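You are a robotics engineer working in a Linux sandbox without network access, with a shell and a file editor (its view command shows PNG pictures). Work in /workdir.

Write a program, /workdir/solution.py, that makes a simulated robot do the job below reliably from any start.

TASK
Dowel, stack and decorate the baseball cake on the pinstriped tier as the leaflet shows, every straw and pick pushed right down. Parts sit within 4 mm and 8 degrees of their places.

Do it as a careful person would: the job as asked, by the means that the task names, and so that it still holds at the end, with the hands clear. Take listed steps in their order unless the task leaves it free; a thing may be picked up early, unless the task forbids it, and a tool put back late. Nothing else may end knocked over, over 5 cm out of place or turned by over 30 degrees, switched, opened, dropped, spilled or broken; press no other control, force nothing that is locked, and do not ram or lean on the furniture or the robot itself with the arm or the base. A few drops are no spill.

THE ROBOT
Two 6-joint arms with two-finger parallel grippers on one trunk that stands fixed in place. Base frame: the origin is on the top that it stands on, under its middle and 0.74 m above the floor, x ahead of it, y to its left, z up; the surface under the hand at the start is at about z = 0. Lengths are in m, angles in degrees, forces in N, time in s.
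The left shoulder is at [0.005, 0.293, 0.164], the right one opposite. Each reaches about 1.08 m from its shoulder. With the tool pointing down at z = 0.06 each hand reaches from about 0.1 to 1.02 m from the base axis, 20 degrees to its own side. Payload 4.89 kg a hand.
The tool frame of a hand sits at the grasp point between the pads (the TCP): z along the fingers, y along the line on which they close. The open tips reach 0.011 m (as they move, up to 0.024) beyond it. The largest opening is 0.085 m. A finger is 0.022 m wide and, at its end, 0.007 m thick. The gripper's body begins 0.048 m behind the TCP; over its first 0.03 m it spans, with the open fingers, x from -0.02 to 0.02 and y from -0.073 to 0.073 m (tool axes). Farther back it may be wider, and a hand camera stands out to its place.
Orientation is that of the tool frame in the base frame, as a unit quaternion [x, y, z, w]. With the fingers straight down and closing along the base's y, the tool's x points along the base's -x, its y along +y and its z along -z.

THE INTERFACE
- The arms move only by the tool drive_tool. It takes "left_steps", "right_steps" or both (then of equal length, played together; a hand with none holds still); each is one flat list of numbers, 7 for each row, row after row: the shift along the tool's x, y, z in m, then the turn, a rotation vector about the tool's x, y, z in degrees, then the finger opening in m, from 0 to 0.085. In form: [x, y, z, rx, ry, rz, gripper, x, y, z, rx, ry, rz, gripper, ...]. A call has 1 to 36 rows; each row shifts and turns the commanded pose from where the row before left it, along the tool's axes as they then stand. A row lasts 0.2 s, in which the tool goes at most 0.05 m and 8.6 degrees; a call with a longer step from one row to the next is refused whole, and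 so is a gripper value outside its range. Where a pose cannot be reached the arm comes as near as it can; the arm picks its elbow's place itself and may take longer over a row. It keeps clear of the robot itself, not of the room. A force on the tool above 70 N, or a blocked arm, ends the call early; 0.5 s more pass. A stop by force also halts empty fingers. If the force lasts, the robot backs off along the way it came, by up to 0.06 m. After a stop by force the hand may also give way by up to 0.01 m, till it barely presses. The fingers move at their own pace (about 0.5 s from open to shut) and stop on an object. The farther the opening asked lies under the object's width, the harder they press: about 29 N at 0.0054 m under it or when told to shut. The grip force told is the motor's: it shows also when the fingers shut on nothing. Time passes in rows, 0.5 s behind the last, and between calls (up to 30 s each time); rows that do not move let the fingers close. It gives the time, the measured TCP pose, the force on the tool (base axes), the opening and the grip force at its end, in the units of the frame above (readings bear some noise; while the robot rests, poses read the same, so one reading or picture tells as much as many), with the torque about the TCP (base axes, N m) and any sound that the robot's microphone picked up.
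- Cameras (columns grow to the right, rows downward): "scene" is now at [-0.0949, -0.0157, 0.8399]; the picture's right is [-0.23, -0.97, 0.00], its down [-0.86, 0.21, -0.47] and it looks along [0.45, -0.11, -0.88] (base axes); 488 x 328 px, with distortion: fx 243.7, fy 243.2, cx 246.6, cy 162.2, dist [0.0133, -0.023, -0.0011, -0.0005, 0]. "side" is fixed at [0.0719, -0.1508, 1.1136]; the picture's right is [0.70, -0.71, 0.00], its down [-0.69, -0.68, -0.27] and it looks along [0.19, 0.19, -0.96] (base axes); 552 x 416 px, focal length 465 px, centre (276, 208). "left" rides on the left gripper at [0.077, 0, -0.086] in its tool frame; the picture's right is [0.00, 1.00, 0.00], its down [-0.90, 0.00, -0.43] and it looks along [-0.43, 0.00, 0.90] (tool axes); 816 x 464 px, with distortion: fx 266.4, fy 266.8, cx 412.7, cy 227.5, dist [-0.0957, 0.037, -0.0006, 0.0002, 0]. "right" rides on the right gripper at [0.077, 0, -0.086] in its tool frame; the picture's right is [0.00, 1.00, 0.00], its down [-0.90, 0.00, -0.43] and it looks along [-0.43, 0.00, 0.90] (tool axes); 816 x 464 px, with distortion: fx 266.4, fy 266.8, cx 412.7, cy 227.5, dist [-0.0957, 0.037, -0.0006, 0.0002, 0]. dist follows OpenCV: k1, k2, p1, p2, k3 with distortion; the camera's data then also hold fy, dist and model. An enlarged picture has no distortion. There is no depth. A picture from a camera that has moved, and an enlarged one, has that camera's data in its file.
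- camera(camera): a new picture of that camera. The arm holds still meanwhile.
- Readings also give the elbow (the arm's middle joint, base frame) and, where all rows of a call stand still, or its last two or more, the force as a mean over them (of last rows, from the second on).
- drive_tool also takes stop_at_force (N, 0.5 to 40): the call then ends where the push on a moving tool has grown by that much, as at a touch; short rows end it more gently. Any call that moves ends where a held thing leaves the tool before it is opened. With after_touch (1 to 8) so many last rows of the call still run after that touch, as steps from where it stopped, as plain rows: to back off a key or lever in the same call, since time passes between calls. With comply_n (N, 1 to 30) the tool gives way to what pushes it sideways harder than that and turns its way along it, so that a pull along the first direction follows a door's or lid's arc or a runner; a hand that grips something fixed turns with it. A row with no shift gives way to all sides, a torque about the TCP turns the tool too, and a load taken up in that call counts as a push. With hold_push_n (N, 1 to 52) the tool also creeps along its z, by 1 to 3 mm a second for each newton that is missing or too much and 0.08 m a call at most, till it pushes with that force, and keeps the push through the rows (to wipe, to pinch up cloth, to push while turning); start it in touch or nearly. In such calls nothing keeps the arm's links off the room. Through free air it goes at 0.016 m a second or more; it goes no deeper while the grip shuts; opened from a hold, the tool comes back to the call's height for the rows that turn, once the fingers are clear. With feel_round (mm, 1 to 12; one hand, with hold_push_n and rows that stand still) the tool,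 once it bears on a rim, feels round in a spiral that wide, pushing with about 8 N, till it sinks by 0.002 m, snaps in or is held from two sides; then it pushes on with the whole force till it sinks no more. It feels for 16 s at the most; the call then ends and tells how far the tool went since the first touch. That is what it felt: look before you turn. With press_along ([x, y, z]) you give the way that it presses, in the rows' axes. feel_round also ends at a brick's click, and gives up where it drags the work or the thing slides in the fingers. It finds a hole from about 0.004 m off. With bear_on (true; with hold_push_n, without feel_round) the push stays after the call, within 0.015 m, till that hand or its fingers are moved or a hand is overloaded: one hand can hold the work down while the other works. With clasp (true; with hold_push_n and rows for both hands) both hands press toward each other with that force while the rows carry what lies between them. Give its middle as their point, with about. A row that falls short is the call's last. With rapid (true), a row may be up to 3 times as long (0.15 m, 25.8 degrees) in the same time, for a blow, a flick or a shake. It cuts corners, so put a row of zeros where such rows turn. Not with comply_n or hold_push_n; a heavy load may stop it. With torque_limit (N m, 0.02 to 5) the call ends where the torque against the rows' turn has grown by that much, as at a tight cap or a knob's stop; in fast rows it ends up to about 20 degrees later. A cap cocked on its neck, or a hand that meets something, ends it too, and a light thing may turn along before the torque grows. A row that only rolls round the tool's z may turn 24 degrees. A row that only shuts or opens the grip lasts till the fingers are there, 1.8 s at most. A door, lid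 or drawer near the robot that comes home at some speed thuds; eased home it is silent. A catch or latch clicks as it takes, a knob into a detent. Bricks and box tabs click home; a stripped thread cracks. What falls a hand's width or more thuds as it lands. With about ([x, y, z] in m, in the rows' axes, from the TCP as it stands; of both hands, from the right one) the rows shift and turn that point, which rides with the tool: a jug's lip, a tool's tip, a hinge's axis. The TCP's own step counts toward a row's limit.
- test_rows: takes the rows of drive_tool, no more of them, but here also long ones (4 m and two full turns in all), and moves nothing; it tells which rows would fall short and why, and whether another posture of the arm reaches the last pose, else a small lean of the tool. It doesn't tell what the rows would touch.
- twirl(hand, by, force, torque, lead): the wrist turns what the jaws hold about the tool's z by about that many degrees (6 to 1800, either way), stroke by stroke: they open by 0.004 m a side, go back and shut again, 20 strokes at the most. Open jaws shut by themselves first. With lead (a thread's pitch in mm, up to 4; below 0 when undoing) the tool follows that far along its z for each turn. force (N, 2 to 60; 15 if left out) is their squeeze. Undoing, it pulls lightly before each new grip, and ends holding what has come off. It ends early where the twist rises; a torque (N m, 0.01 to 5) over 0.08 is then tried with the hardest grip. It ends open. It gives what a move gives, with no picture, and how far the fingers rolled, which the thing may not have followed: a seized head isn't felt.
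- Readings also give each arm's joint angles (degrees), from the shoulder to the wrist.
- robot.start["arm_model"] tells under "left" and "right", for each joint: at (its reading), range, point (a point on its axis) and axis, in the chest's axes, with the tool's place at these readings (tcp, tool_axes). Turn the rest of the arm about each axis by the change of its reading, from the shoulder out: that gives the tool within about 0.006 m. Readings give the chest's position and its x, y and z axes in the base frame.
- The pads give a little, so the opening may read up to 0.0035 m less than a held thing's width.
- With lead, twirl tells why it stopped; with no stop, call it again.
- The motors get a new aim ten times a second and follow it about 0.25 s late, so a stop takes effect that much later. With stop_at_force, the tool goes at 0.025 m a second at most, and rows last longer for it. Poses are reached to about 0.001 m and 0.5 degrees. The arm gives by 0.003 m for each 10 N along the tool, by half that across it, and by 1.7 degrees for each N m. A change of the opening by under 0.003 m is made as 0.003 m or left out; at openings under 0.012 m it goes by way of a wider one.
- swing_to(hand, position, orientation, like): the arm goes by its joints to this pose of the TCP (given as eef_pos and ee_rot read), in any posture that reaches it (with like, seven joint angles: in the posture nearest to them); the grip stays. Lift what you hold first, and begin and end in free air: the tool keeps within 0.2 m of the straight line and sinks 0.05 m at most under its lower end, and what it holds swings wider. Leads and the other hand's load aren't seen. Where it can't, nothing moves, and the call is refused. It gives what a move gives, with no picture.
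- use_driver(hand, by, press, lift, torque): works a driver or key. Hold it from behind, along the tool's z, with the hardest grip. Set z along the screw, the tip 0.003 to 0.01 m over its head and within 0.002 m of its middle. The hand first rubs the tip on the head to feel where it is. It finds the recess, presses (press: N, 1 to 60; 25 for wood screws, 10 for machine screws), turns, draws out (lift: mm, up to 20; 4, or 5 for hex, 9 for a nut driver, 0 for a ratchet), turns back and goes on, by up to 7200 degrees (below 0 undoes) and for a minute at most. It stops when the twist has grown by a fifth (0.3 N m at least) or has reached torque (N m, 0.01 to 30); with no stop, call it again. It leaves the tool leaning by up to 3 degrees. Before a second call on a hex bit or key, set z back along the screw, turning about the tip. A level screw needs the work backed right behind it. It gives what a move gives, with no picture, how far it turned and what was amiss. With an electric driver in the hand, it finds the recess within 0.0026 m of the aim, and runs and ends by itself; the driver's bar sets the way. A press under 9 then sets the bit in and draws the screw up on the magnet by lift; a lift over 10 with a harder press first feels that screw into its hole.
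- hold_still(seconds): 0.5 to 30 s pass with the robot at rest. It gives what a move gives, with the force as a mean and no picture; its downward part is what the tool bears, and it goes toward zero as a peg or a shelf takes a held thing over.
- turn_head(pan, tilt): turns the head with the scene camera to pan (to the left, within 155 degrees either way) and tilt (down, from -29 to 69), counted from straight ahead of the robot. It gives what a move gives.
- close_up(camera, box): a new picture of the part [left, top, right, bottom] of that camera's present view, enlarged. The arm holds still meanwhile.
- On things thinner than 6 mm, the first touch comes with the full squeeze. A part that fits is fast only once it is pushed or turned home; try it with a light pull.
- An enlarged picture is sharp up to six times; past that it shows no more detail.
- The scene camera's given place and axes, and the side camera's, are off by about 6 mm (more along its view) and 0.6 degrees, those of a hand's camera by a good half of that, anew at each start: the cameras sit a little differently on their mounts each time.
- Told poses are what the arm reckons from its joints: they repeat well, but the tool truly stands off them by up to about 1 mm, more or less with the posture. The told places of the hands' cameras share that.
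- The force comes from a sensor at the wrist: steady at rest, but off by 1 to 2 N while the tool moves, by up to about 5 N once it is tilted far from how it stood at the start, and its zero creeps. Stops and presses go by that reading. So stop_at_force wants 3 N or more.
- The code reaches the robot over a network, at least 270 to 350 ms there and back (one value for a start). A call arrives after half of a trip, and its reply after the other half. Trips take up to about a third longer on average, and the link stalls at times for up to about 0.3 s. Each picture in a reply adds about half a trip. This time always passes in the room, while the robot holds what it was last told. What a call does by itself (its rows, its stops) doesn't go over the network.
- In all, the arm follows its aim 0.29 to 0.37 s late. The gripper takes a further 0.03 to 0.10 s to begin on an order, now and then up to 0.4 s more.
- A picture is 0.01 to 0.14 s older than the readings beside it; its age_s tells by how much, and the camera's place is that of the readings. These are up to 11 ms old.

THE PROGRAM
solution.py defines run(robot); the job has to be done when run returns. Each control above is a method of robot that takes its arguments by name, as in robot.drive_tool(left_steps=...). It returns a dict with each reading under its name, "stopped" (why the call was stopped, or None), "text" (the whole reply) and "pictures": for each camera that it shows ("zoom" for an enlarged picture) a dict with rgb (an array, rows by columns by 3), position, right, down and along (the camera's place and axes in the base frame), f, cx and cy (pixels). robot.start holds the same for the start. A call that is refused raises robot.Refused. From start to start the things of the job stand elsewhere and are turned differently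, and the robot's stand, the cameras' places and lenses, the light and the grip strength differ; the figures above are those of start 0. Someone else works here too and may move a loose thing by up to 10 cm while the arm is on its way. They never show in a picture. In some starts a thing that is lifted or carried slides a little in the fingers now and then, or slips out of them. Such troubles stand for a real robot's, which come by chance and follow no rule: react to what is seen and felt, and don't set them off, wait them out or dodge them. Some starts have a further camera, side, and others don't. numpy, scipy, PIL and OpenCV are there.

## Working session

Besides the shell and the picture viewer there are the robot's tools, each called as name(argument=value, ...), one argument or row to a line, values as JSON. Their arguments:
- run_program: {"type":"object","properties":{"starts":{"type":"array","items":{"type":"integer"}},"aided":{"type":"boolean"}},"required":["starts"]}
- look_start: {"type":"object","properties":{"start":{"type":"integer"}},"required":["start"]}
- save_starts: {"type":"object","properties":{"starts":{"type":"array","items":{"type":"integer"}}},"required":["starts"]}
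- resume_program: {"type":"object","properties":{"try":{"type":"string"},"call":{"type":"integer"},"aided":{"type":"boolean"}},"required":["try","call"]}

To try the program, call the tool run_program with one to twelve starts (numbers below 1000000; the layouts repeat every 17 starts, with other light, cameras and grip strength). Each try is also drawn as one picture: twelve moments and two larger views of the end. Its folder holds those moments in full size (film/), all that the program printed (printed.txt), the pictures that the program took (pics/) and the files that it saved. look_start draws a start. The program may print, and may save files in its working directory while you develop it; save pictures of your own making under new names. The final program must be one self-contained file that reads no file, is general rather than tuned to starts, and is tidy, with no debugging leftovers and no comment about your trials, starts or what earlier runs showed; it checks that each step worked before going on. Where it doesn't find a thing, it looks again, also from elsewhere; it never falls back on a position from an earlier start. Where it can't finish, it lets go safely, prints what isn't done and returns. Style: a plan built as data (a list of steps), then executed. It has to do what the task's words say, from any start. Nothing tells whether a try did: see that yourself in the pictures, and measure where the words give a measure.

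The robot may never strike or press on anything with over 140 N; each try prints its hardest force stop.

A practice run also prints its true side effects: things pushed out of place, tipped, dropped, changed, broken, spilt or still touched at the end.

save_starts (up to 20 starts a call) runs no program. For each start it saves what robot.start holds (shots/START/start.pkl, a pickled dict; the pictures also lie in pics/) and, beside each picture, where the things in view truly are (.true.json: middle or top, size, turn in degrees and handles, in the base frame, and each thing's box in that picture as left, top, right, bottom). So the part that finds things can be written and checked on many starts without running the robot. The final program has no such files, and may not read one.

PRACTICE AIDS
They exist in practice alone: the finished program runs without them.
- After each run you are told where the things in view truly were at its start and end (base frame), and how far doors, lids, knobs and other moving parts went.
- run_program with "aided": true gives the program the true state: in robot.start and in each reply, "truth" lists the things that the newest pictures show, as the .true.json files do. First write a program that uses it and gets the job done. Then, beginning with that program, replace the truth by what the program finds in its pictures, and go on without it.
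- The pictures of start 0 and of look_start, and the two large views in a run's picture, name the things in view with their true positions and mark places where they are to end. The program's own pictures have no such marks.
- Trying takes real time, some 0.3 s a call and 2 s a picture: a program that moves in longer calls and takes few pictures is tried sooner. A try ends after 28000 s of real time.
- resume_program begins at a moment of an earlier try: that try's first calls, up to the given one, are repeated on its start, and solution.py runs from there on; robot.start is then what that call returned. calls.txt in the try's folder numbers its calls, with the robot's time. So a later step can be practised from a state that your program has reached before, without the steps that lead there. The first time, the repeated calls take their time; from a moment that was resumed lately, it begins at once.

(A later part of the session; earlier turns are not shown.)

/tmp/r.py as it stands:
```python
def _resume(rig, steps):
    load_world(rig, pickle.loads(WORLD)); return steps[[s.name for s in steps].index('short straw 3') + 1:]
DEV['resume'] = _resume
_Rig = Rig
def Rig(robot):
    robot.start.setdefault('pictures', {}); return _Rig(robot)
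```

```bash
cd /workdir; ls; wc -l src/*.py; cat mk.sh mkw.sh res.sh; ls runs | tail -20
```

```text
cam.py
dv.py
e1.py
e10.py
e11.py
e12.py
e13.py
e14.py
e15.py
e16.py
e17.py
e18.py
e19.py
e2.py
e3.py
e4.py
e5.py
e6.py
e7.py
e8.py
e9.py
lay.py
lib0.py
m1.py
mk.sh
mkw.sh
ortho.py
pics
res.sh
runs
shots
sim.py
solution.py
src
start0
t_b.py
t_ball.py
t_c.py
t_cl.py
t_cl2.py
t_cl3.py
t_col.py
t_fake.py
t_kin.py
t_lie.py
t_m.py
t_nb.py
t_p.py
t_plan.py
t_r.py
t_r2.py
t_r3.py
t_rim.py
t_s.py
t_v.py
t_w.py
t_x.py
tile.py
v
    26 src/dev.py
   312 src/p1_arm.py
   100 src/p2_kit.py
   361 src/p3_motion.py
   135 src/p4_view.py
   371 src/p5_find.py
   196 src/p6_survey.py
   211 src/p7_sticks.py
   268 src/p8_grass.py
   137 src/p9_ball.py
    88 src/p9z_plan.py
    16 src/truths.py
  2221 total
#!/bin/sh
cd /workdir; cat src/p[0-9]*.py src/dev.py "$@" > solution.py
#!/bin/sh
# mkw.sh WORLDFILE exp.py
cd /workdir; python3 -c "
import pickle,sys,numpy as np
w=pickle.load(open('$1','rb'))
for p in w['lenses'].values(): p['rgb']=np.array(p['rgb'].shape) if p['rgb'].ndim>1 else p['rgb']
print('WORLD =',repr(pickle.dumps(w)))" > /tmp/w.py; shift; ./mk.sh /tmp/w.py "$@"
#!/bin/sh
# res.sh RUN STEPNAME : build a solution that goes on after that step
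cd /workdir; n=$(echo "$2" | tr ' ' '_'); w=runs/$1/w_$n.world; [ -f $w ] || w=runs/$1/w.world
cat > /tmp/r.py <<F
def _resume(rig, steps):
    load_world(rig, pickle.loads(WORLD)); return steps[[s.name for s in steps].index('$2') + 1:]
DEV['resume'] = _resume
_Rig = Rig
def Rig(robot):
    robot.start.setdefault('pictures', {}); return _Rig(robot)
F
./mkw.sh $w /tmp/r.py; python3 -c "
import pickle,solution; w=pickle.load(open('$w','rb')); t=w.get('time')
if t: print([l for l in open('runs/$1/calls.txt') if float(l.split()[1])<=t+0.05][-1])"
023_start27
023_start28
024_start22
024_start23
024_start27
024_start28
024_start39
025_start1
025_start19
025_start24
025_start26
025_start28
025_start39
026_start0
027_start0
028_start0
029_start0
030_start0
031_start1
031_start9
```

```bash
cd /workdir; cat src/p1_arm.py src/p2_kit.py
```

```text
import itertools
from dataclasses import astuple, dataclass, field, replace
from functools import cached_property

import cv2
import numpy as np
from scipy.optimize import least_squares, linear_sum_assignment
from scipy.signal import find_peaks
from scipy.spatial.transform import Rotation

UP = np.array([0.0, 0.0, 1.0])


class Trouble(Exception):
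    """A step did not work out."""


# ---------------------------------------------------------------- geometry

def wrap(degrees, period=360.0):
    return (degrees + period / 2) % period - period / 2


def heading(vector):
    return float(np.degrees(np.arctan2(vector[1], vector[0])))


def toward(degrees):
    return np.array([np.cos(np.radians(degrees)), np.sin(np.radians(degrees)), 0.0])


def unit(vector):
    return vector / np.linalg.norm(vector, axis=-1, keepdims=True)


def at_height(point, z):
    return np.array([point[0], point[1], z])


def apart(a, b):
    """Distance as seen from above."""
    return float(np.hypot(a[0] - b[0], a[1] - b[1]))


def turn(axis, degrees):
    return Rotation.from_euler(axis, degrees, degrees=True).as_matrix()


def fingers_down(yaw, tilt=0.0):
    """Tool axes with the camera on the side `yaw`; `tilt` raises the camera over the fingers."""
    return turn('z', yaw) @ np.diag([1.0, -1.0, -1.0]) @ turn('y', tilt)


# ---------------------------------------------------------------- the arms

CAMERA = np.array([0.077, 0.0, -0.086])
HOUSING, UPPER_ARM, FOREARM, GRIPPER, LOAD = range(5)
LEAST_GAP = np.array([-0.001, 0.002, 0.002, 0.002, 0.002])


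def finger_reach(opening):
    """How far the finger tips stand beyond the TCP."""
    return 0.024 - 0.013 * (opening / 0.085) ** 3


def gripper_balls(opening):
    """Balls (x, y, z, radius) that cover the gripper, in the tool frame."""
    tip, half = finger_reach(opening), opening / 2
    balls = [(0, 0, -0.065, 0.02), (-0.042, 0, -0.122, 0.02), (0.055, 0, -0.12, 0.022)]
    for side in (1, -1):
        balls += [(0, side * (half + 0.004), tip - 0.009, 0.011),
                  (0, side * (half + 0.005), tip - 0.026, 0.012),
                  (0, side * (half + 0.014), tip - 0.045, 0.018),
                  (0, side * (half / 2 + 0.035), -0.048, 0.019),
                  (0, side * 0.055, -0.073, 0.02), (0, side * 0.027, -0.068, 0.021),
                  (0.02, side * 0.02, -0.103, 0.02), (-0.02, side * 0.02, -0.103, 0.02),
                  (-0.046, side * 0.008, -0.096, 0.016), (0.083, side * 0.009, -0.103, 0.022)]
    return np.array(balls)


class Arm:
    """Kinematics of one six-joint arm; the left one is the mirror image of the right."""

    SHOULDER = np.array([0.06, -0.42, 0.164])
    UPPER, FORE, SIDE, WRIST, TOOL = 0.425, 0.392, 0.134, 0.1, 0.242
    LOW = np.array([-165.0, -90.0, 10.0, -60.0, 15.0, -171.0])
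    HIGH = np.array([165.0, 105.0, 159.0, 265.0, 165.0, 171.0])

    def __init__(self, name):
        self.name = name
        self.mirror = np.array([1.0, 1.0 if name == 'right' else -1.0, 1.0])

    @staticmethod
    def _plane(q1):
        zero = np.zeros_like(q1)
        return (np.stack([np.cos(q1), np.sin(q1), zero], -1),
                np.stack([-np.sin(q1), np.cos(q1), zero], -1))

    @staticmethod
    def _lean(out, angle):
        return np.sin(angle)[:, None] * out + np.cos(angle)[:, None] * UP

    def solve(self, positions, axes):
        """Joint angles for tool poses; NaN where a pose is out of reach."""
        positions = np.atleast_2d(positions) * self.mirror
        axes = np.broadcast_to(axes, (len(positions), 3, 3))
        x, z = axes[:, :, 0] * self.mirror, axes[:, :, 2] * self.mirror
        wrist = positions - self.TOOL * z - self.SHOULDER
        radius = np.hypot(wrist[:, 0], wrist[:, 1])
        with np.errstate(invalid='ignore', divide='ignore'):
            q1 = np.arctan2(wrist[:, 1], wrist[:, 0]) - np.arcsin(self.SIDE / radius)
            out, side = self._plane(q1)
            q5 = np.arccos((z * side).sum(1))
            pitch = np.arctan2(-(z * out).sum(1), -z[:, 2])
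            offset = self._lean(out, pitch + np.pi / 2)
            joint = wrist - self.WRIST * offset
            u, v = (joint * out).sum(1), joint[:, 2]
            q3 = np.arccos((u * u + v * v - self.UPPER ** 2 - self.FORE ** 2)
                           / (2 * self.UPPER * self.FORE))
            q2 = np.arctan2(u, v) - np.arctan2(self.FORE * np.sin(q3),
                                               self.UPPER + self.FORE * np.cos(q3))
            q6 = np.arctan2((x * np.cross(offset, z)).sum(1), -(x * offset).sum(1))
            q = np.degrees(np.stack([q1, q2, q3, q2 + q3 - pitch, q5, q6], 1))
            q[~(((q >= self.LOW) & (q <= self.HIGH)).all(1) & (radius > 0.185))] = np.nan
        return q

    def _chain(self, joints):
        """The links as (from, to, radius, group), and the tool pose, for the right arm."""
        q1, q2, q3, q4, q5, q6 = np.radians(np.atleast_2d(joints)).T
        out, side = self._plane(q1)
        elbow = self.SHOULDER + self.UPPER * self._lean(out, q2)
        joint = elbow + self.FORE * self._lean(out, q2 + q3)
        offset = self._lean(out, q2 + q3 - q4 + np.pi / 2)
        wrist = joint + self.SIDE * side + self.WRIST * offset
        z = (np.sin(q5)[:, None] * self._lean(out, q2 + q3 - q4 + np.pi)
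             + np.cos(q5)[:, None] * side)
        x = np.sin(q6)[:, None] * np.cross(offset, z) - np.cos(q6)[:, None] * offset
        root, top = self.SHOULDER + 0.138 * side, elbow + 0.138 * side
        links = [(self.SHOULDER + 0.05 * side, root, 0.06, 2, HOUSING),
                 (root, root, 0.083, 1, HOUSING),
                 (0.85 * root + 0.15 * top, top, 0.08, 7, UPPER_ARM),
                 (elbow + 0.007 * side, joint + 0.007 * side, 0.06, 9, FOREARM),
                 (joint - 0.01 * side, joint + self.SIDE * side, 0.052, 4, FOREARM),
                 (wrist - 0.11 * offset, wrist + 0.005 * offset, 0.05, 4, FOREARM),
                 (wrist - 0.02 * z, wrist + 0.122 * z, 0.044, 5, GRIPPER)]
        return links, wrist + self.TOOL * z, x, z

    def poses(self, joints):
        _, tcp, x, z = self._chain(joints)
        x, z = x * self.mirror, z * self.mirror
        return tcp * self.mirror, np.stack([x, np.cross(z, x), z], -1)

    def body(self, joints, opening, load=None):
        """Balls that cover the arm and its load: centres for each posture, radii, groups."""
        links = self._chain(joints)[0]
        tcp, axes = self.poses(joints)
        centres, radii, groups = [], [], []
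        for start, end, radius, count, group in links:
            share = np.linspace(0, 1, count)[:, None]
            centres.append((start[:, None] * (1 - share) + end[:, None] * share) * self.mirror)
            radii += [radius] * count
            groups += [group] * count
        for balls, group in ((gripper_balls(opening), GRIPPER), (load, LOAD)):
            if balls is not None:
                centres.append(tcp[:, None] + balls[:, :3] @ axes.transpose(0, 2, 1))
                radii += list(balls[:, 3])
                groups += [group] * len(balls)
        return np.concatenate(centres, 1), np.array(radii), np.array(groups)

    def distance(self, point):
        return apart(point, self.SHOULDER * self.mirror)

    def column(self):
        """The fixed column under the shoulder, as a post."""
        x, y, z = self.SHOULDER * self.mirror
        return post((x, y), 0.066, z + 0.07)


# ---------------------------------------------------------------- the room

def post(centre, radius, top, foot=0.0, rounding=0.0):
    """An upright cylinder with rounded edges."""
    return (centre[0], centre[1], radius, foot, top, rounding)


def gap_to_posts(points, posts):
    if not len(posts):
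        return np.full(points.shape[:-1], np.inf)
    x, y, radius, foot, top, rounding = np.array(posts, np.float32).T
    points = points.astype(np.float32)[..., None]
    across = np.hypot(points[..., 0, :] - x, points[..., 1, :] - y) - radius + rounding
    along = np.maximum(points[..., 2, :] - top, foot - points[..., 2, :]) + rounding
    gap = (np.hypot(np.maximum(across, 0), np.maximum(along, 0))
           + np.minimum(np.maximum(across, along), 0) - rounding)
    return gap.min(-1)


def gap_between(centres, radii, others, other_radii):
    """For each ball of each posture, the gap to the nearest of the other balls."""
    squares = ((centres ** 2).sum(-1)[..., None] + (others ** 2).sum(-1)[..., None, :]
               - 2 * centres @ np.swapaxes(others, -1, -2))
    return (np.sqrt(np.maximum(squares, 0)) - other_radii).min(-1) - radii


MAST = [post((0.0, 0.0), 0.055, 0.1), post((-0.03, 0.0), 0.028, 0.25), post((-0.055, 0.0), 0.032, 0.5),
        post((-0.09, 0.0), 0.035, 0.75), post((-0.1, 0.0), 0.12, 1.0, foot=0.72)]


@dataclass
class Room:
    """The fixed surroundings, as limits beyond which the bench is not known to be free."""
    right_wall: float = -9.0
    back_wall: float = 0.7
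    leaflet_foot: float = 9.0
    leaflet_end: float = -9.0
    neighbour: float = 9.0

    def gap(self, points):
        x, y, z = np.moveaxis(points, -1, 0)
        leaflet = np.maximum.reduce([0.89 * (self.leaflet_foot + 0.5 * z - x), z - 0.27,
                                     self.leaflet_end - y])
        tray = np.maximum.reduce([self.neighbour - y, 0.7 * (self.neighbour - y + z - 0.025),
                                  z - 0.085, 0.2 - x])
        kit = np.maximum.reduce([self.neighbour + 0.15 - y, z - 0.2, 0.22 - x])
        return np.minimum.reduce([z, y - self.right_wall, self.back_wall - x, leaflet, tray, kit])


def densely(path):
    """Postures close together along a path."""
    return np.concatenate([np.linspace(a, b, int(abs(b - a)[:5].max() / 1.5 + abs(b - a)[5] / 8) + 2)
                           for a, b in zip(path, path[1:])])


@dataclass
class Space:
    """Everything that one arm has to keep clear of."""
    arm: Arm
    room: Room
    posts: list
    other: tuple = None

    def gaps(self, joints, opening, load=None):
        """The smallest gap of each group of links in each posture; some count for less."""
        joints = np.atleast_2d(joints)
        gaps = np.full((len(joints), LOAD + 1), -1.0)
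        valid = np.flatnonzero(np.isfinite(joints).all(1))
        for chunk in np.array_split(valid, len(valid) // 300 + 1):
            if len(chunk):
                gaps[chunk] = self._gaps(*self.arm.body(joints[chunk], opening, load))
        return gaps

    def _gaps(self, centres, radii, groups):
        gap = np.minimum(self.room.gap(centres), gap_to_posts(centres, self.posts + MAST)) - radii
        gap[:, groups == HOUSING] *= 2
        if self.other is not None:
            gap = np.minimum(gap, 0.6 * gap_between(centres, radii, *self.other) + 0.004)
        hand, trunk = groups >= GRIPPER, groups <= UPPER_ARM
        own = np.minimum(
            gap_between(centres[:, hand], radii[hand], centres[:, trunk], radii[trunk]),
            gap_to_posts(centres[:, hand], [self.arm.column()]) - radii[hand])
        gap[:, hand] = np.minimum(gap[:, hand], 0.7 * own + 0.004)
        return np.stack([gap[:, groups == g].min(1, initial=1.0) for g in range(LOAD + 1)], 1)

    def shoulder_gap(self, start, goals):
        """The smallest gap that the shoulder passes when the first joint turns to each goal."""
        turns = np.arange(-180, 181)
        centres, radii, groups = self.arm.body([(start + t, 0, 90, 90, 90, 0) for t in turns], 0.0)
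        housing = groups == HOUSING
        gap = 2 * (gap_to_posts(centres[:, housing], self.posts) - radii[housing]).min(1)
        passed = np.r_[np.minimum.accumulate(gap[180::-1])[:0:-1], np.minimum.accumulate(gap[180:])]
        passed = np.where(passed > gap[180] - 0.002, gap, passed)
        return np.interp(np.nan_to_num(goals) - start, turns, passed)

    def route(self, start, goal, opening, load=None):
        """A short list of postures with free straight joint moves between, and its spare room."""
        ends = self.gaps([start, goal], opening, load).min(0)
        wanted = np.minimum(ends - 0.002, [0.015, 0.015, 0.02, 0.025, 0.02])
        legs = {}

        def leg(a, b):
            key = (a.tobytes(), b.tobytes())
            if key not in legs:
                legs[key] = self.gaps(densely([a, b]), opening, load).min(0)
            return legs[key]

        best, best_slack = None, -np.inf
        for path in self._paths(start, goal):
            gaps = np.min([leg(a, b) for a, b in zip(path, path[1:])], axis=0)
            slack = (gaps - wanted)[1:].min() + 0.2 * min(gaps[HOUSING] - wanted[HOUSING], 0)
            if slack > best_slack and (gaps >= np.minimum(wanted, LEAST_GAP)).all():
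                best, best_slack = path, slack
                if slack >= 0:
                    break
        return best, best_slack

    def _paths(self, start, goal):
        """Ways to try, the shortest first: direct, raised at either end, turning separately."""
        paths = []
        for a, b in itertools.product([start] + self._above(start), [goal] + self._above(goal)):
            for middle in ([], [np.r_[b[0], a[1:]]], [np.r_[a[0], b[1:]]], [np.r_[a[:5], b[5]]],
                           [np.r_[b[:5], a[5]]]):
                path = [start, a, *middle, b, goal]
                paths.append([q for i, q in enumerate(path) if i == 0 or q is not path[i - 1]])
        return sorted(paths, key=lambda p: sum(abs(b - a).max() + 5 for a, b in zip(p, p[1:])))

    def _above(self, joints):
        """Postures with the tool higher up than in this one, also drawn in or pushed out."""
        (tcp,), (axes,) = self.arm.poses(joints)
        out = unit(at_height(tcp - self.arm.SHOULDER * self.arm.mirror, 0))
        places = [tcp + rise * UP + shift * out for rise, shift in
                  ((0.06, 0), (0.14, 0), (0.25, 0), (0.1, -0.08), (0.2, -0.2), (0.15, 0.12))]
        return [q for q in self.arm.solve(places, axes) if np.isfinite(q).all()]


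# ---------------------------------------------------------------- the kit

BASE_TOP, GRASS_TOP, BALL_TOP, RACK_TOP = 0.107, 0.062, 0.078, 0.04
TOPS = {'base': BASE_TOP, 'grass': GRASS_TOP, 'ball': BALL_TOP, 'rack': RACK_TOP}
BALL_RADIUS, BALL_MIDDLE, GRASS_RADIUS = 0.046, 0.032, 0.058
RACK_SIZE = (0.189, 0.094)
ROD_HOLE, WIDE_HOLE, NARROW_HOLE, CHAMFER = 0.0068, 0.0063, 0.0033, 0.001


def ring(radius, angles):
    return [radius * toward(angle) for angle in angles]


# Holes in a tier's own frame, whose x points to the front of the cake.
STRAW_HOLES = ring(0.0431, (135, -135, 45, -45))
CANDLE_HOLES = ring(0.086, (0, 32, -32, 64, -64))
PENNANT_HOLES = ring(0.086, (-128, 128))
GRASS_HOLES = ring(0.031, (180, 60, -60))
SLOTS = [np.array([along, across, 0.0]) for across in (0.023, -0.023)
         for along in (-0.069, -0.023, 0.023, 0.069)]


@dataclass
class Stick:
    """A kind of upright part; heights count from its lower end."""
    length: float
    width: float        # between the pads
    stem: float         # radius of the lower end
    racked: float       # height of the lower end in the rack
    sink: float         # how deep it goes into its hole
    grip: float         # height of the TCP on it
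    coloured: list      # points that show its colour
    flat: int = 0       # 0: round; else the angle after which it looks the same again


def upright(low, high):
    return [(0, 0, z) for z in np.linspace(low, high, 6)]


FLAG_CLOTH = [(x, 0, 0.122 + z * (0.055 - x)) for x in (0.012, 0.022, 0.032) for z in (0.0, 0.15)]
STICKS = {
    'long straw': Stick(0.0945, 0.012, 0.006, 0.02, 0.095, 0.0985, upright(0.05, 0.092)),
    'short straw': Stick(0.058, 0.012, 0.006, 0.02, 0.058, 0.062, upright(0.036, 0.056)),
    'rod': Stick(0.187, 0.012, 0.006, 0.005, 0.095, 0.18, upright(0.11, 0.183)),
    'candle': Stick(0.086, 0.013, 0.003, 0.02, 0.022, 0.082, upright(0.05, 0.08)),
    'red pennant': Stick(0.135, 0.006, 0.003, 0.004, 0.022, 0.133, FLAG_CLOTH, 360),
    'yellow pennant': Stick(0.135, 0.006, 0.003, 0.004, 0.022, 0.133, FLAG_CLOTH, 360),
    'star': Stick(0.082, 0.008, 0.003, 0.02, 0.022, 0.076,
                  [(x, 0, 0.062) for x in (-0.012, -0.006, 0, 0.006, 0.012)], 180),
}
RACKS = (['long straw'] * 4 + ['short straw'] * 3 + ['rod'],
         ['candle'] * 5 + ['red pennant', 'yellow pennant', 'star'])

# Rounded upright cylinders (x, y, radius, foot, top, rounding) that cover each thing.
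FLAG = [(0.012, 0, 0.008, 0.11, 0.137, 0), (0.028, 0, 0.008, 0.118, 0.137, 0),
        (0.046, 0, 0.009, 0.125, 0.137, 0)]
SHAPES = {
    'base': [(0, 0, 0.101, 0, BASE_TOP, 0), (0, 0, 0.123, 0, 0.01, 0)],
    'grass': [(0, 0, GRASS_RADIUS, 0, GRASS_TOP, 0), (0, 0, 0.067, 0, 0.008, 0)],
    'ball': [(0, 0, 0.047, -0.015, 0.079, 0.047)],
    'rack': [(slot[0], slot[1], 0.032, 0, RACK_TOP, 0) for slot in SLOTS],
    **{kind: [(0, 0, stick.width / 2, 0, stick.length, 0)] for kind, stick in STICKS.items()},
}
SHAPES['red pennant'] += FLAG
SHAPES['yellow pennant'] += FLAG
SHAPES['star'] += [(side * 0.013, 0, 0.008, 0.043, 0.072, 0) for side in (1, -1)]


@dataclass(eq=False)
class Thing:
    kind: str
    foot: np.ndarray
    yaw: float = 0.0
    on: 'Thing' = None          # the rack or tier that carries it

    @property
    def placed(self):
        return self.on is not None and self.on.kind != 'rack'

    def point(self, local, z=0.0):
        return self.foot + turn('z', self.yaw) @ np.asarray(local, float) + z * UP

    @property
    def top(self):
        return self.point((0, 0, TOPS[self.kind] if self.kind in TOPS else STICKS[self.kind].length))

    def posts(self):
        return [post(self.point((x, y, 0)), radius, self.foot[2] + top, self.foot[2] + foot, rounding)
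                for x, y, radius, foot, top, rounding in SHAPES[self.kind]]

    def as_load(self, position, axes):
        """Balls that cover the thing, in the frame of a tool that holds it at this pose."""
        balls = []
        for x, y, radius, foot, top, _ in self.posts():
            half = min(radius, (top - foot) / 2)
            for z in np.linspace(foot + half, top - half, int((top - foot) / max(radius, 0.012)) + 1):
                balls.append((*(axes.T @ (np.array([x, y, z]) - position)), radius))
        return np.array(balls)
```

```bash
cd /workdir; cat src/p3_motion.py
```

```text
# ---------------------------------------------------------------- moving

def eased(effort):
    """Where the rows end along a path, given the rows that it needs up to each of its points."""
    count = int(np.ceil(effort[-1])) + 2
    rise = np.arange(1, count + 1)
    speed = np.minimum(np.minimum(rise, rise[::-1]), 3)
    return np.interp(np.cumsum(speed) / speed.sum() * effort[-1], effort,
                     np.linspace(0, 1, len(effort)))


def rotation_between(a, b):
    """The turn from axes a to axes b, as a rotation vector in a's axes (degrees)."""
    return Rotation.from_matrix(np.swapaxes(a, -1, -2) @ b).as_rotvec(degrees=True)


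class Hand:
    """One arm with its gripper and camera."""

    def __init__(self, rig, name):
        self.rig, self.name, self.arm = rig, name, Arm(name)
        self.opening = float(np.clip(self.width, 0, 0.085))
        self.held = self.load = self.hold = None
        self.mount = np.zeros(6)
        self.grey = None

    def _read(self, key):
        return np.array(self.rig.state[f'{self.name}_{key}'], float)

    position = property(lambda self: self._read('eef_pos'))
    axes = property(lambda self: Rotation.from_quat(self._read('ee_rot')).as_matrix())
    joints = property(lambda self: np.delete(self._read('joint angles'), 2))
    force = property(lambda self: self._read('wrist_force'))
    width = property(lambda self: float(self._read('grip_width')))
    squeeze = property(lambda self: float(self._read('grasp_force')))
    gripping = property(lambda self: self.squeeze > 2 and self.width > 0.003)
    partner = property(lambda self: next(h for h in self.rig.hands if h is not self))
    held_foot = property(lambda self: self.position + self.axes @ self.hold)

    def take(self, thing):
        """Notes that the thing now rides with this hand."""
        self.held, self.load = thing, thing.as_load(self.position, self.axes)
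        self.note_foot(thing.foot)

    def note_foot(self, foot):
        self.hold = self.axes.T @ (foot - self.position)

    def release(self, opening):
        self.held = self.load = None
        self.grip(opening)

    def obstacle(self, joints=None):
        """The arm as balls, for the other arm to avoid."""
        centres, radii, _ = self.arm.body(self.joints if joints is None else joints,
                                          self.opening, self.load)
        return centres.reshape(-1, 3), np.tile(radii, len(centres))

    def space(self, ignore=(), partner=True):
        posts = [p for thing in self.rig.things if thing not in (*ignore, self.held) for p in thing.posts()]
        return Space(self.arm, self.rig.room, posts + [self.partner.arm.column()],
                     self.partner.obstacle() if partner else None)

    def between(self, position, axes, shares):
        """Rows (position, axes, opening) at these shares of the straight way to a pose."""
        origin, first = self.position, self.axes
        twist = rotation_between(first, axes)
        return [(origin + share * (position - origin),
                 first @ Rotation.from_rotvec(share * twist, degrees=True).as_matrix(), self.opening)
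                for share in shares]

    def along(self, path, pace=1.0):
        """Rows that follow a list of postures."""
        rows = []
        for a, b in zip(path, path[1:]):
            dense = np.linspace(a, b, 120)
            positions, axes = self.arm.poses(dense)
            steps = np.maximum.reduce([
                np.linalg.norm(np.diff(positions, axis=0), axis=1) / 0.045,
                np.linalg.norm(rotation_between(axes[:-1], axes[1:]), axis=1) / 8,
                np.full(119, abs(b - a).max() / 119 / 9 + 1e-9)])
            shares = eased(np.r_[0, np.cumsum(steps)] / pace)
            rows += [(*pose, self.opening) for pose in zip(*self.arm.poses(a + np.outer(shares, b - a)))]
        return rows

    def follow(self, rows, settle=2, **options):
        """Drives through the rows; gives why it stopped early, or None."""
        return self.rig.drive({self: rows + rows[-1:] * settle}, **options)

    def line(self, position, axes=None, step=0.03, **options):
        axes = self.axes if axes is None else axes
        effort = max(np.linalg.norm(position - self.position) / step,
                     np.linalg.norm(rotation_between(self.axes, axes)) / 6, 1e-6)
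        return self.follow(self.between(position, axes, eased(np.array([0, effort]))), **options)

    def check(self, stopped):
        """Raises if the held thing is gone, or if more than its sliding has stopped the move."""
        if self.held and not self.gripping:
            raise Trouble(f'the {self.held.kind} has slipped out')
        if stopped and 'left the tool' not in stopped:
            raise Trouble(stopped)

    def go(self, position, axes=None, step=0.03, **options):
        """Goes along a straight line through free air."""
        for _ in range(4):
            stopped = self.line(position, axes, step, **options)
            self.check(stopped)
            if not stopped:
                return

    def rise(self, height, step=0.03):
        self.go(self.position + height * UP, step=step)

    def feel(self, position, axes=None, step=0.001, force=3):
        """Goes toward a place till it is there or touches something; tells whether it touched."""
        for _ in range(4):
            stopped = self.line(position, axes, step, stop_at_force=force)
            if not stopped or 'left the tool' not in stopped:
                break
            self.check(stopped)
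        return bool(stopped)

    def way_to(self, joints, ignore=(), partner=True):
        return self.space(ignore, partner).route(self.joints, joints, self.opening, self.load)

    def travel(self, joints, ignore=(), pace=1.0, shoo=True):
        """Goes to a posture by a free way; with `shoo` the other arm makes way if it has to."""
        for _ in range(4):
            path, slack = self.way_to(joints, ignore)
            if shoo and slack < -0.003:
                alone, better = self.way_to(joints, ignore, partner=False)
                if better > slack + 0.002:
                    self.partner.make_way(densely(alone)[::-3])
                    path, slack = self.way_to(joints, ignore)
            if path is None:
                raise Trouble(f'no free way for the {self.name} arm')
            self.check(self.follow(self.along(path, pace)))
            if np.linalg.norm(self.arm.poses(joints)[0][0] - self.position) < 0.004:
                return
        raise Trouble(f'the {self.name} arm falls short of its goal')

    def grip(self, opening):
        self.opening = float(opening)
        return self.follow([(self.position, self.axes, self.opening)], settle=1)

    def rest_postures(self):
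        grid = itertools.product(range(-60, 101, 16), (-50, -35, -20, -5, 10), (30, 55, 80, 105, 125))
        joints = np.array([(q1, q2, q3, q2 + q3, 90, np.clip(self.joints[5], -90, 90))
                           for q1, q2, q3 in grid], float)
        positions = self.arm.poses(joints)[0]
        reach = np.linalg.norm((positions * self.arm.mirror - Arm.SHOULDER)[:, :2], axis=1)
        ahead = Arm.UPPER * np.sin(np.radians(joints[:, 1])) + Arm.FORE * np.sin(np.radians(joints[:, 3]))
        return joints[(positions[:, 2] > 0.38) & (reach > 0.2) & (ahead > 0.04)]

    def make_way(self, postures):
        """Moves clear of these postures of the other arm, if it is in their way."""
        needed = self.partner.obstacle(postures)

        def room_left(joints):
            centres, radii, _ = self.arm.body(joints, self.opening)
            return np.array([gap_between(c, radii, *needed).min() for c in centres])

        now = room_left(self.joints)[0]
        if now > 0.06:
            return
        space, rests = self.space(), self.rest_postures()
        floor = np.minimum(space.gaps(self.joints, self.opening)[0], 0.015) - 0.001
        rests = rests[(space.gaps(rests, self.opening) >= floor).all(1)]
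        rests = rests[space.shoulder_gap(self.joints[0], rests[:, 0]) >= min(floor[HOUSING], 0.005)]
        room = room_left(rests)
        merit = np.minimum(room, 0.06) * 10 + np.minimum(room, 0.15) - abs(rests - self.joints).max(1) * 5e-4
        for index in [i for i in np.argsort(-merit) if room[i] > now + 0.005][:8]:
            path, _ = self.way_to(rests[index])
            if path is not None:
                self.check(self.follow(self.along(path)))
                return


class Rig:
    """The robot, its newest readings, and what it knows of the bench."""

    def __init__(self, robot):
        self.robot, self.state = robot, dict(robot.start)
        self.room, self.things = Room(), []
        self.lenses = robot.start['pictures']
        self.left, self.right = self.hands = Hand(self, 'left'), Hand(self, 'right')

    def call(self, control, **arguments):
        try:
            reply = getattr(self.robot, control)(**arguments)
        except self.robot.Refused as refusal:
            raise Trouble(f'{control} refused: {refusal}') from refusal
        self.state.update(reply)
        return reply

    def drive(self, moves, **options):
        """Plays rows of poses for one hand or both; gives why it stopped early, or None."""
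        count, steps = max(map(len, moves.values())), {}
        for hand, rows in moves.items():
            position, axes, steps[hand] = hand.position, hand.axes, []
            for goal, goal_axes, opening in rows + rows[-1:] * (count - len(rows)):
                steps[hand].append([*(axes.T @ (goal - position)),
                                    *rotation_between(axes, goal_axes), opening])
                position, axes = goal, goal_axes
        for first in range(0, count, 36):
            chunk = {f'{hand.name}_steps': np.round(rows[first:first + 36], 6).ravel().tolist()
                     for hand, rows in steps.items()}
            stopped = self.call('drive_tool', **chunk, **options)['stopped']
            if stopped:
                return stopped
        return None

    def all(self, kind, placed=None):
        return [t for t in self.things if t.kind == kind and placed in (None, t.placed)]

    def riders(self, thing):
        """Everything that the thing carries."""
        return [r for t in self.things if t.on is thing for r in (t, *self.riders(t))]

    def shift(self, thing, seen):
        """Notes that the thing, with all that it carries, stands as seen."""
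        old, twist = thing.foot, seen.yaw - thing.yaw
        for moved in (thing, *self.riders(thing)):
            moved.foot = seen.foot + turn('z', twist) @ (moved.foot - old)
            moved.yaw += twist

    def the(self, kind):
        found = self.all(kind)
        if not found:
            raise Trouble(f'the {kind} has not been found')
        return found[0]


# ---------------------------------------------------------------- choosing how to stand

ROUND_YAWS = np.arange(0.0, 360.0, 10.0)
TILTS = (0, -8, 8, -16, 16, -24, 24, -32, 32)


@dataclass
class Visit:
    """An upright stroke of the tool, with what the camera has to see from its top."""
    spot: np.ndarray            # TCP at the lower end
    rise: float
    opening: float
    sights: list                # points that must be in view from the top
    ignore: list = field(default_factory=list)
    onto: Thing = None          # the finger tips may come right down to this thing
    aside: float = 0.0          # the TCP stands this far from the spot toward the camera's side
    back: float = 0.0           # and this far back along the fingers
    unseen: list = ()           # further things that do not count as hiding the sights

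    def tcp(self, axes):
        return self.spot + self.aside * unit(axes[..., 0] * [1, 1, 0]) - self.back * axes[..., 2]

    def postures(self, arm, axes):
        """Joint angles by orientation and level."""
        levels = self.tcp(axes)[:, None] + np.outer(np.linspace(0, self.rise, 3), UP)
        return arm.solve(levels.reshape(-1, 3), np.repeat(axes, 3, axis=0)).reshape(len(axes), 3, 6)

    def costs(self, hand, axes, partner=True):
        """For each orientation: 0 with room to spare, rising as it gets tight; inf if blocked."""
        joints = self.postures(hand.arm, axes)
        space = hand.space(self.ignore, partner)
        shoulder = space.shoulder_gap(hand.joints[0], joints[:, 0, 0])
        if self.onto:
            space = hand.space([*self.ignore, self.onto], partner)
            space.posts += [(x, y, r, foot, top - 0.016, 0) for x, y, r, foot, top, _ in self.onto.posts()]
        gap = space.gaps(joints.reshape(-1, 6), self.opening).reshape(len(axes), 3, -1).min(1)
        gap[:, HOUSING] = np.minimum(gap[:, HOUSING], shoulder)
        cost = ((np.maximum(0.015 - gap, 0) / 0.005) ** 2).sum(1)
        cost += np.maximum(30 - joints[:, :, 2].min(1), 0) / 10
        cost += np.maximum(abs(joints[:, :, 5]).max(1) - 155, 0) / 10
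        cost[(gap < LEAST_GAP + 0.0005).any(1)] = np.inf
        space = hand.space([*self.ignore, *self.unseen], partner)
        for index in np.flatnonzero(np.isfinite(cost)):
            camera = self.tcp(axes[index]) + self.rise * UP + axes[index] @ CAMERA
            if not in_sight(space, joints[index, -1], camera, self.sights):
                cost[index] += 8
        return np.where(np.isfinite(cost), cost, np.inf)


def in_sight(space, joints, camera, targets):
    """Whether neither a thing nor an arm stands between the camera and the targets."""
    if not len(targets):
        return True
    rays = np.concatenate([np.linspace(camera, target, 24)[2:-2] for target in targets])
    centres, radii, groups = space.arm.body(joints, 0.0)
    arms = [(centres[0, groups <= UPPER_ARM], radii[groups <= UPPER_ARM])]
    arms += [space.other] if space.other is not None else []
    return (gap_to_posts(rays, space.posts).min() > 0.004
            and all(gap_between(rays, 0.0, *balls).min() > 0.005 for balls in arms))


@dataclass
class Job:
    """Taking a thing and setting it down, with the ways to hold the tool that suit it."""
    pick: Visit
    place: Visit
    yaws: tuple = tuple(ROUND_YAWS)     # of the tool when it takes the thing
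    turns: list = None                  # from there to setting it down; None for any
    tilts: tuple = TILTS
    tilt_axis: str = 'y'

    def axes(self, yaws, tilt):
        return np.array([fingers_down(yaw) for yaw in yaws]) @ turn(self.tilt_axis, tilt)


@dataclass
class Stance:
    """How one hand does a job."""
    job: Job
    hand: Hand
    cost: float
    pick_axes: np.ndarray
    place_axes: np.ndarray

    picking = property(lambda self: self.job.pick.postures(self.hand.arm, self.pick_axes[None])[0])
    placing = property(lambda self: self.job.place.postures(self.hand.arm, self.place_axes[None])[0])


def best_stance(hand, job, partner):
    """The hand's cheapest stance for the job, or None."""
    best = None
    for tilt in job.tilts:
        if best and best.cost <= abs(tilt) / 12:
            break
        pick_axes = job.axes(job.yaws, tilt)
        pick_cost = job.pick.costs(hand, pick_axes, partner)
        if not np.isfinite(pick_cost).any():
            continue
        place_axes = job.axes(ROUND_YAWS if job.turns is None else np.add.outer(job.turns, job.yaws).ravel(), tilt)
        cost = pick_cost[:, None] + job.place.costs(hand, place_axes, partner) + abs(tilt) / 12
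        if job.turns is not None:
            cost[np.tile(np.eye(len(job.yaws)) == 0, len(job.turns))] = np.inf
        rolls = [np.nan_to_num(visit.postures(hand.arm, axes)[:, 0, 5])
                 for visit, axes in ((job.pick, pick_axes), (job.place, place_axes))]
        cost += (abs(rolls[0] - hand.joints[5])[:, None] + abs(rolls[0][:, None] - rolls[1])) / 400
        i, j = np.unravel_index(np.argmin(cost), cost.shape)
        if np.isfinite(cost[i, j]) and (best is None or cost[i, j] < best.cost):
            best = Stance(job, hand, cost[i, j], pick_axes[i], place_axes[j])
    return best


def can_do(rig, job):
    return any(best_stance(hand, job, partner=False) for hand in rig.hands)


def choose_stance(rig, job):
    """Chooses the hand and its stance, and has the other arm make way for it."""
    stances = filter(None, (best_stance(hand, job, partner=False) for hand in rig.hands))
    for stance in sorted(stances, key=lambda s: s.cost + 3 * s.hand.arm.distance(job.pick.spot)):
        hand, picking, placing = stance.hand, stance.picking, stance.placing
        hand.partner.make_way(np.concatenate([picking, placing, np.linspace(picking[-1], placing[-1], 8),
                                              np.linspace(hand.joints, picking[-1], 6)]))
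        stance = best_stance(hand, job, partner=True)
        if stance and hand.way_to(stance.picking[-1], partner=False)[0] is not None:
            note('stance', hand.name, round(stance.cost, 1), round(np.degrees(np.arccos(-stance.pick_axes[2, 2]))))  # dev
            return stance
    raise Trouble('no arm can get there')
```

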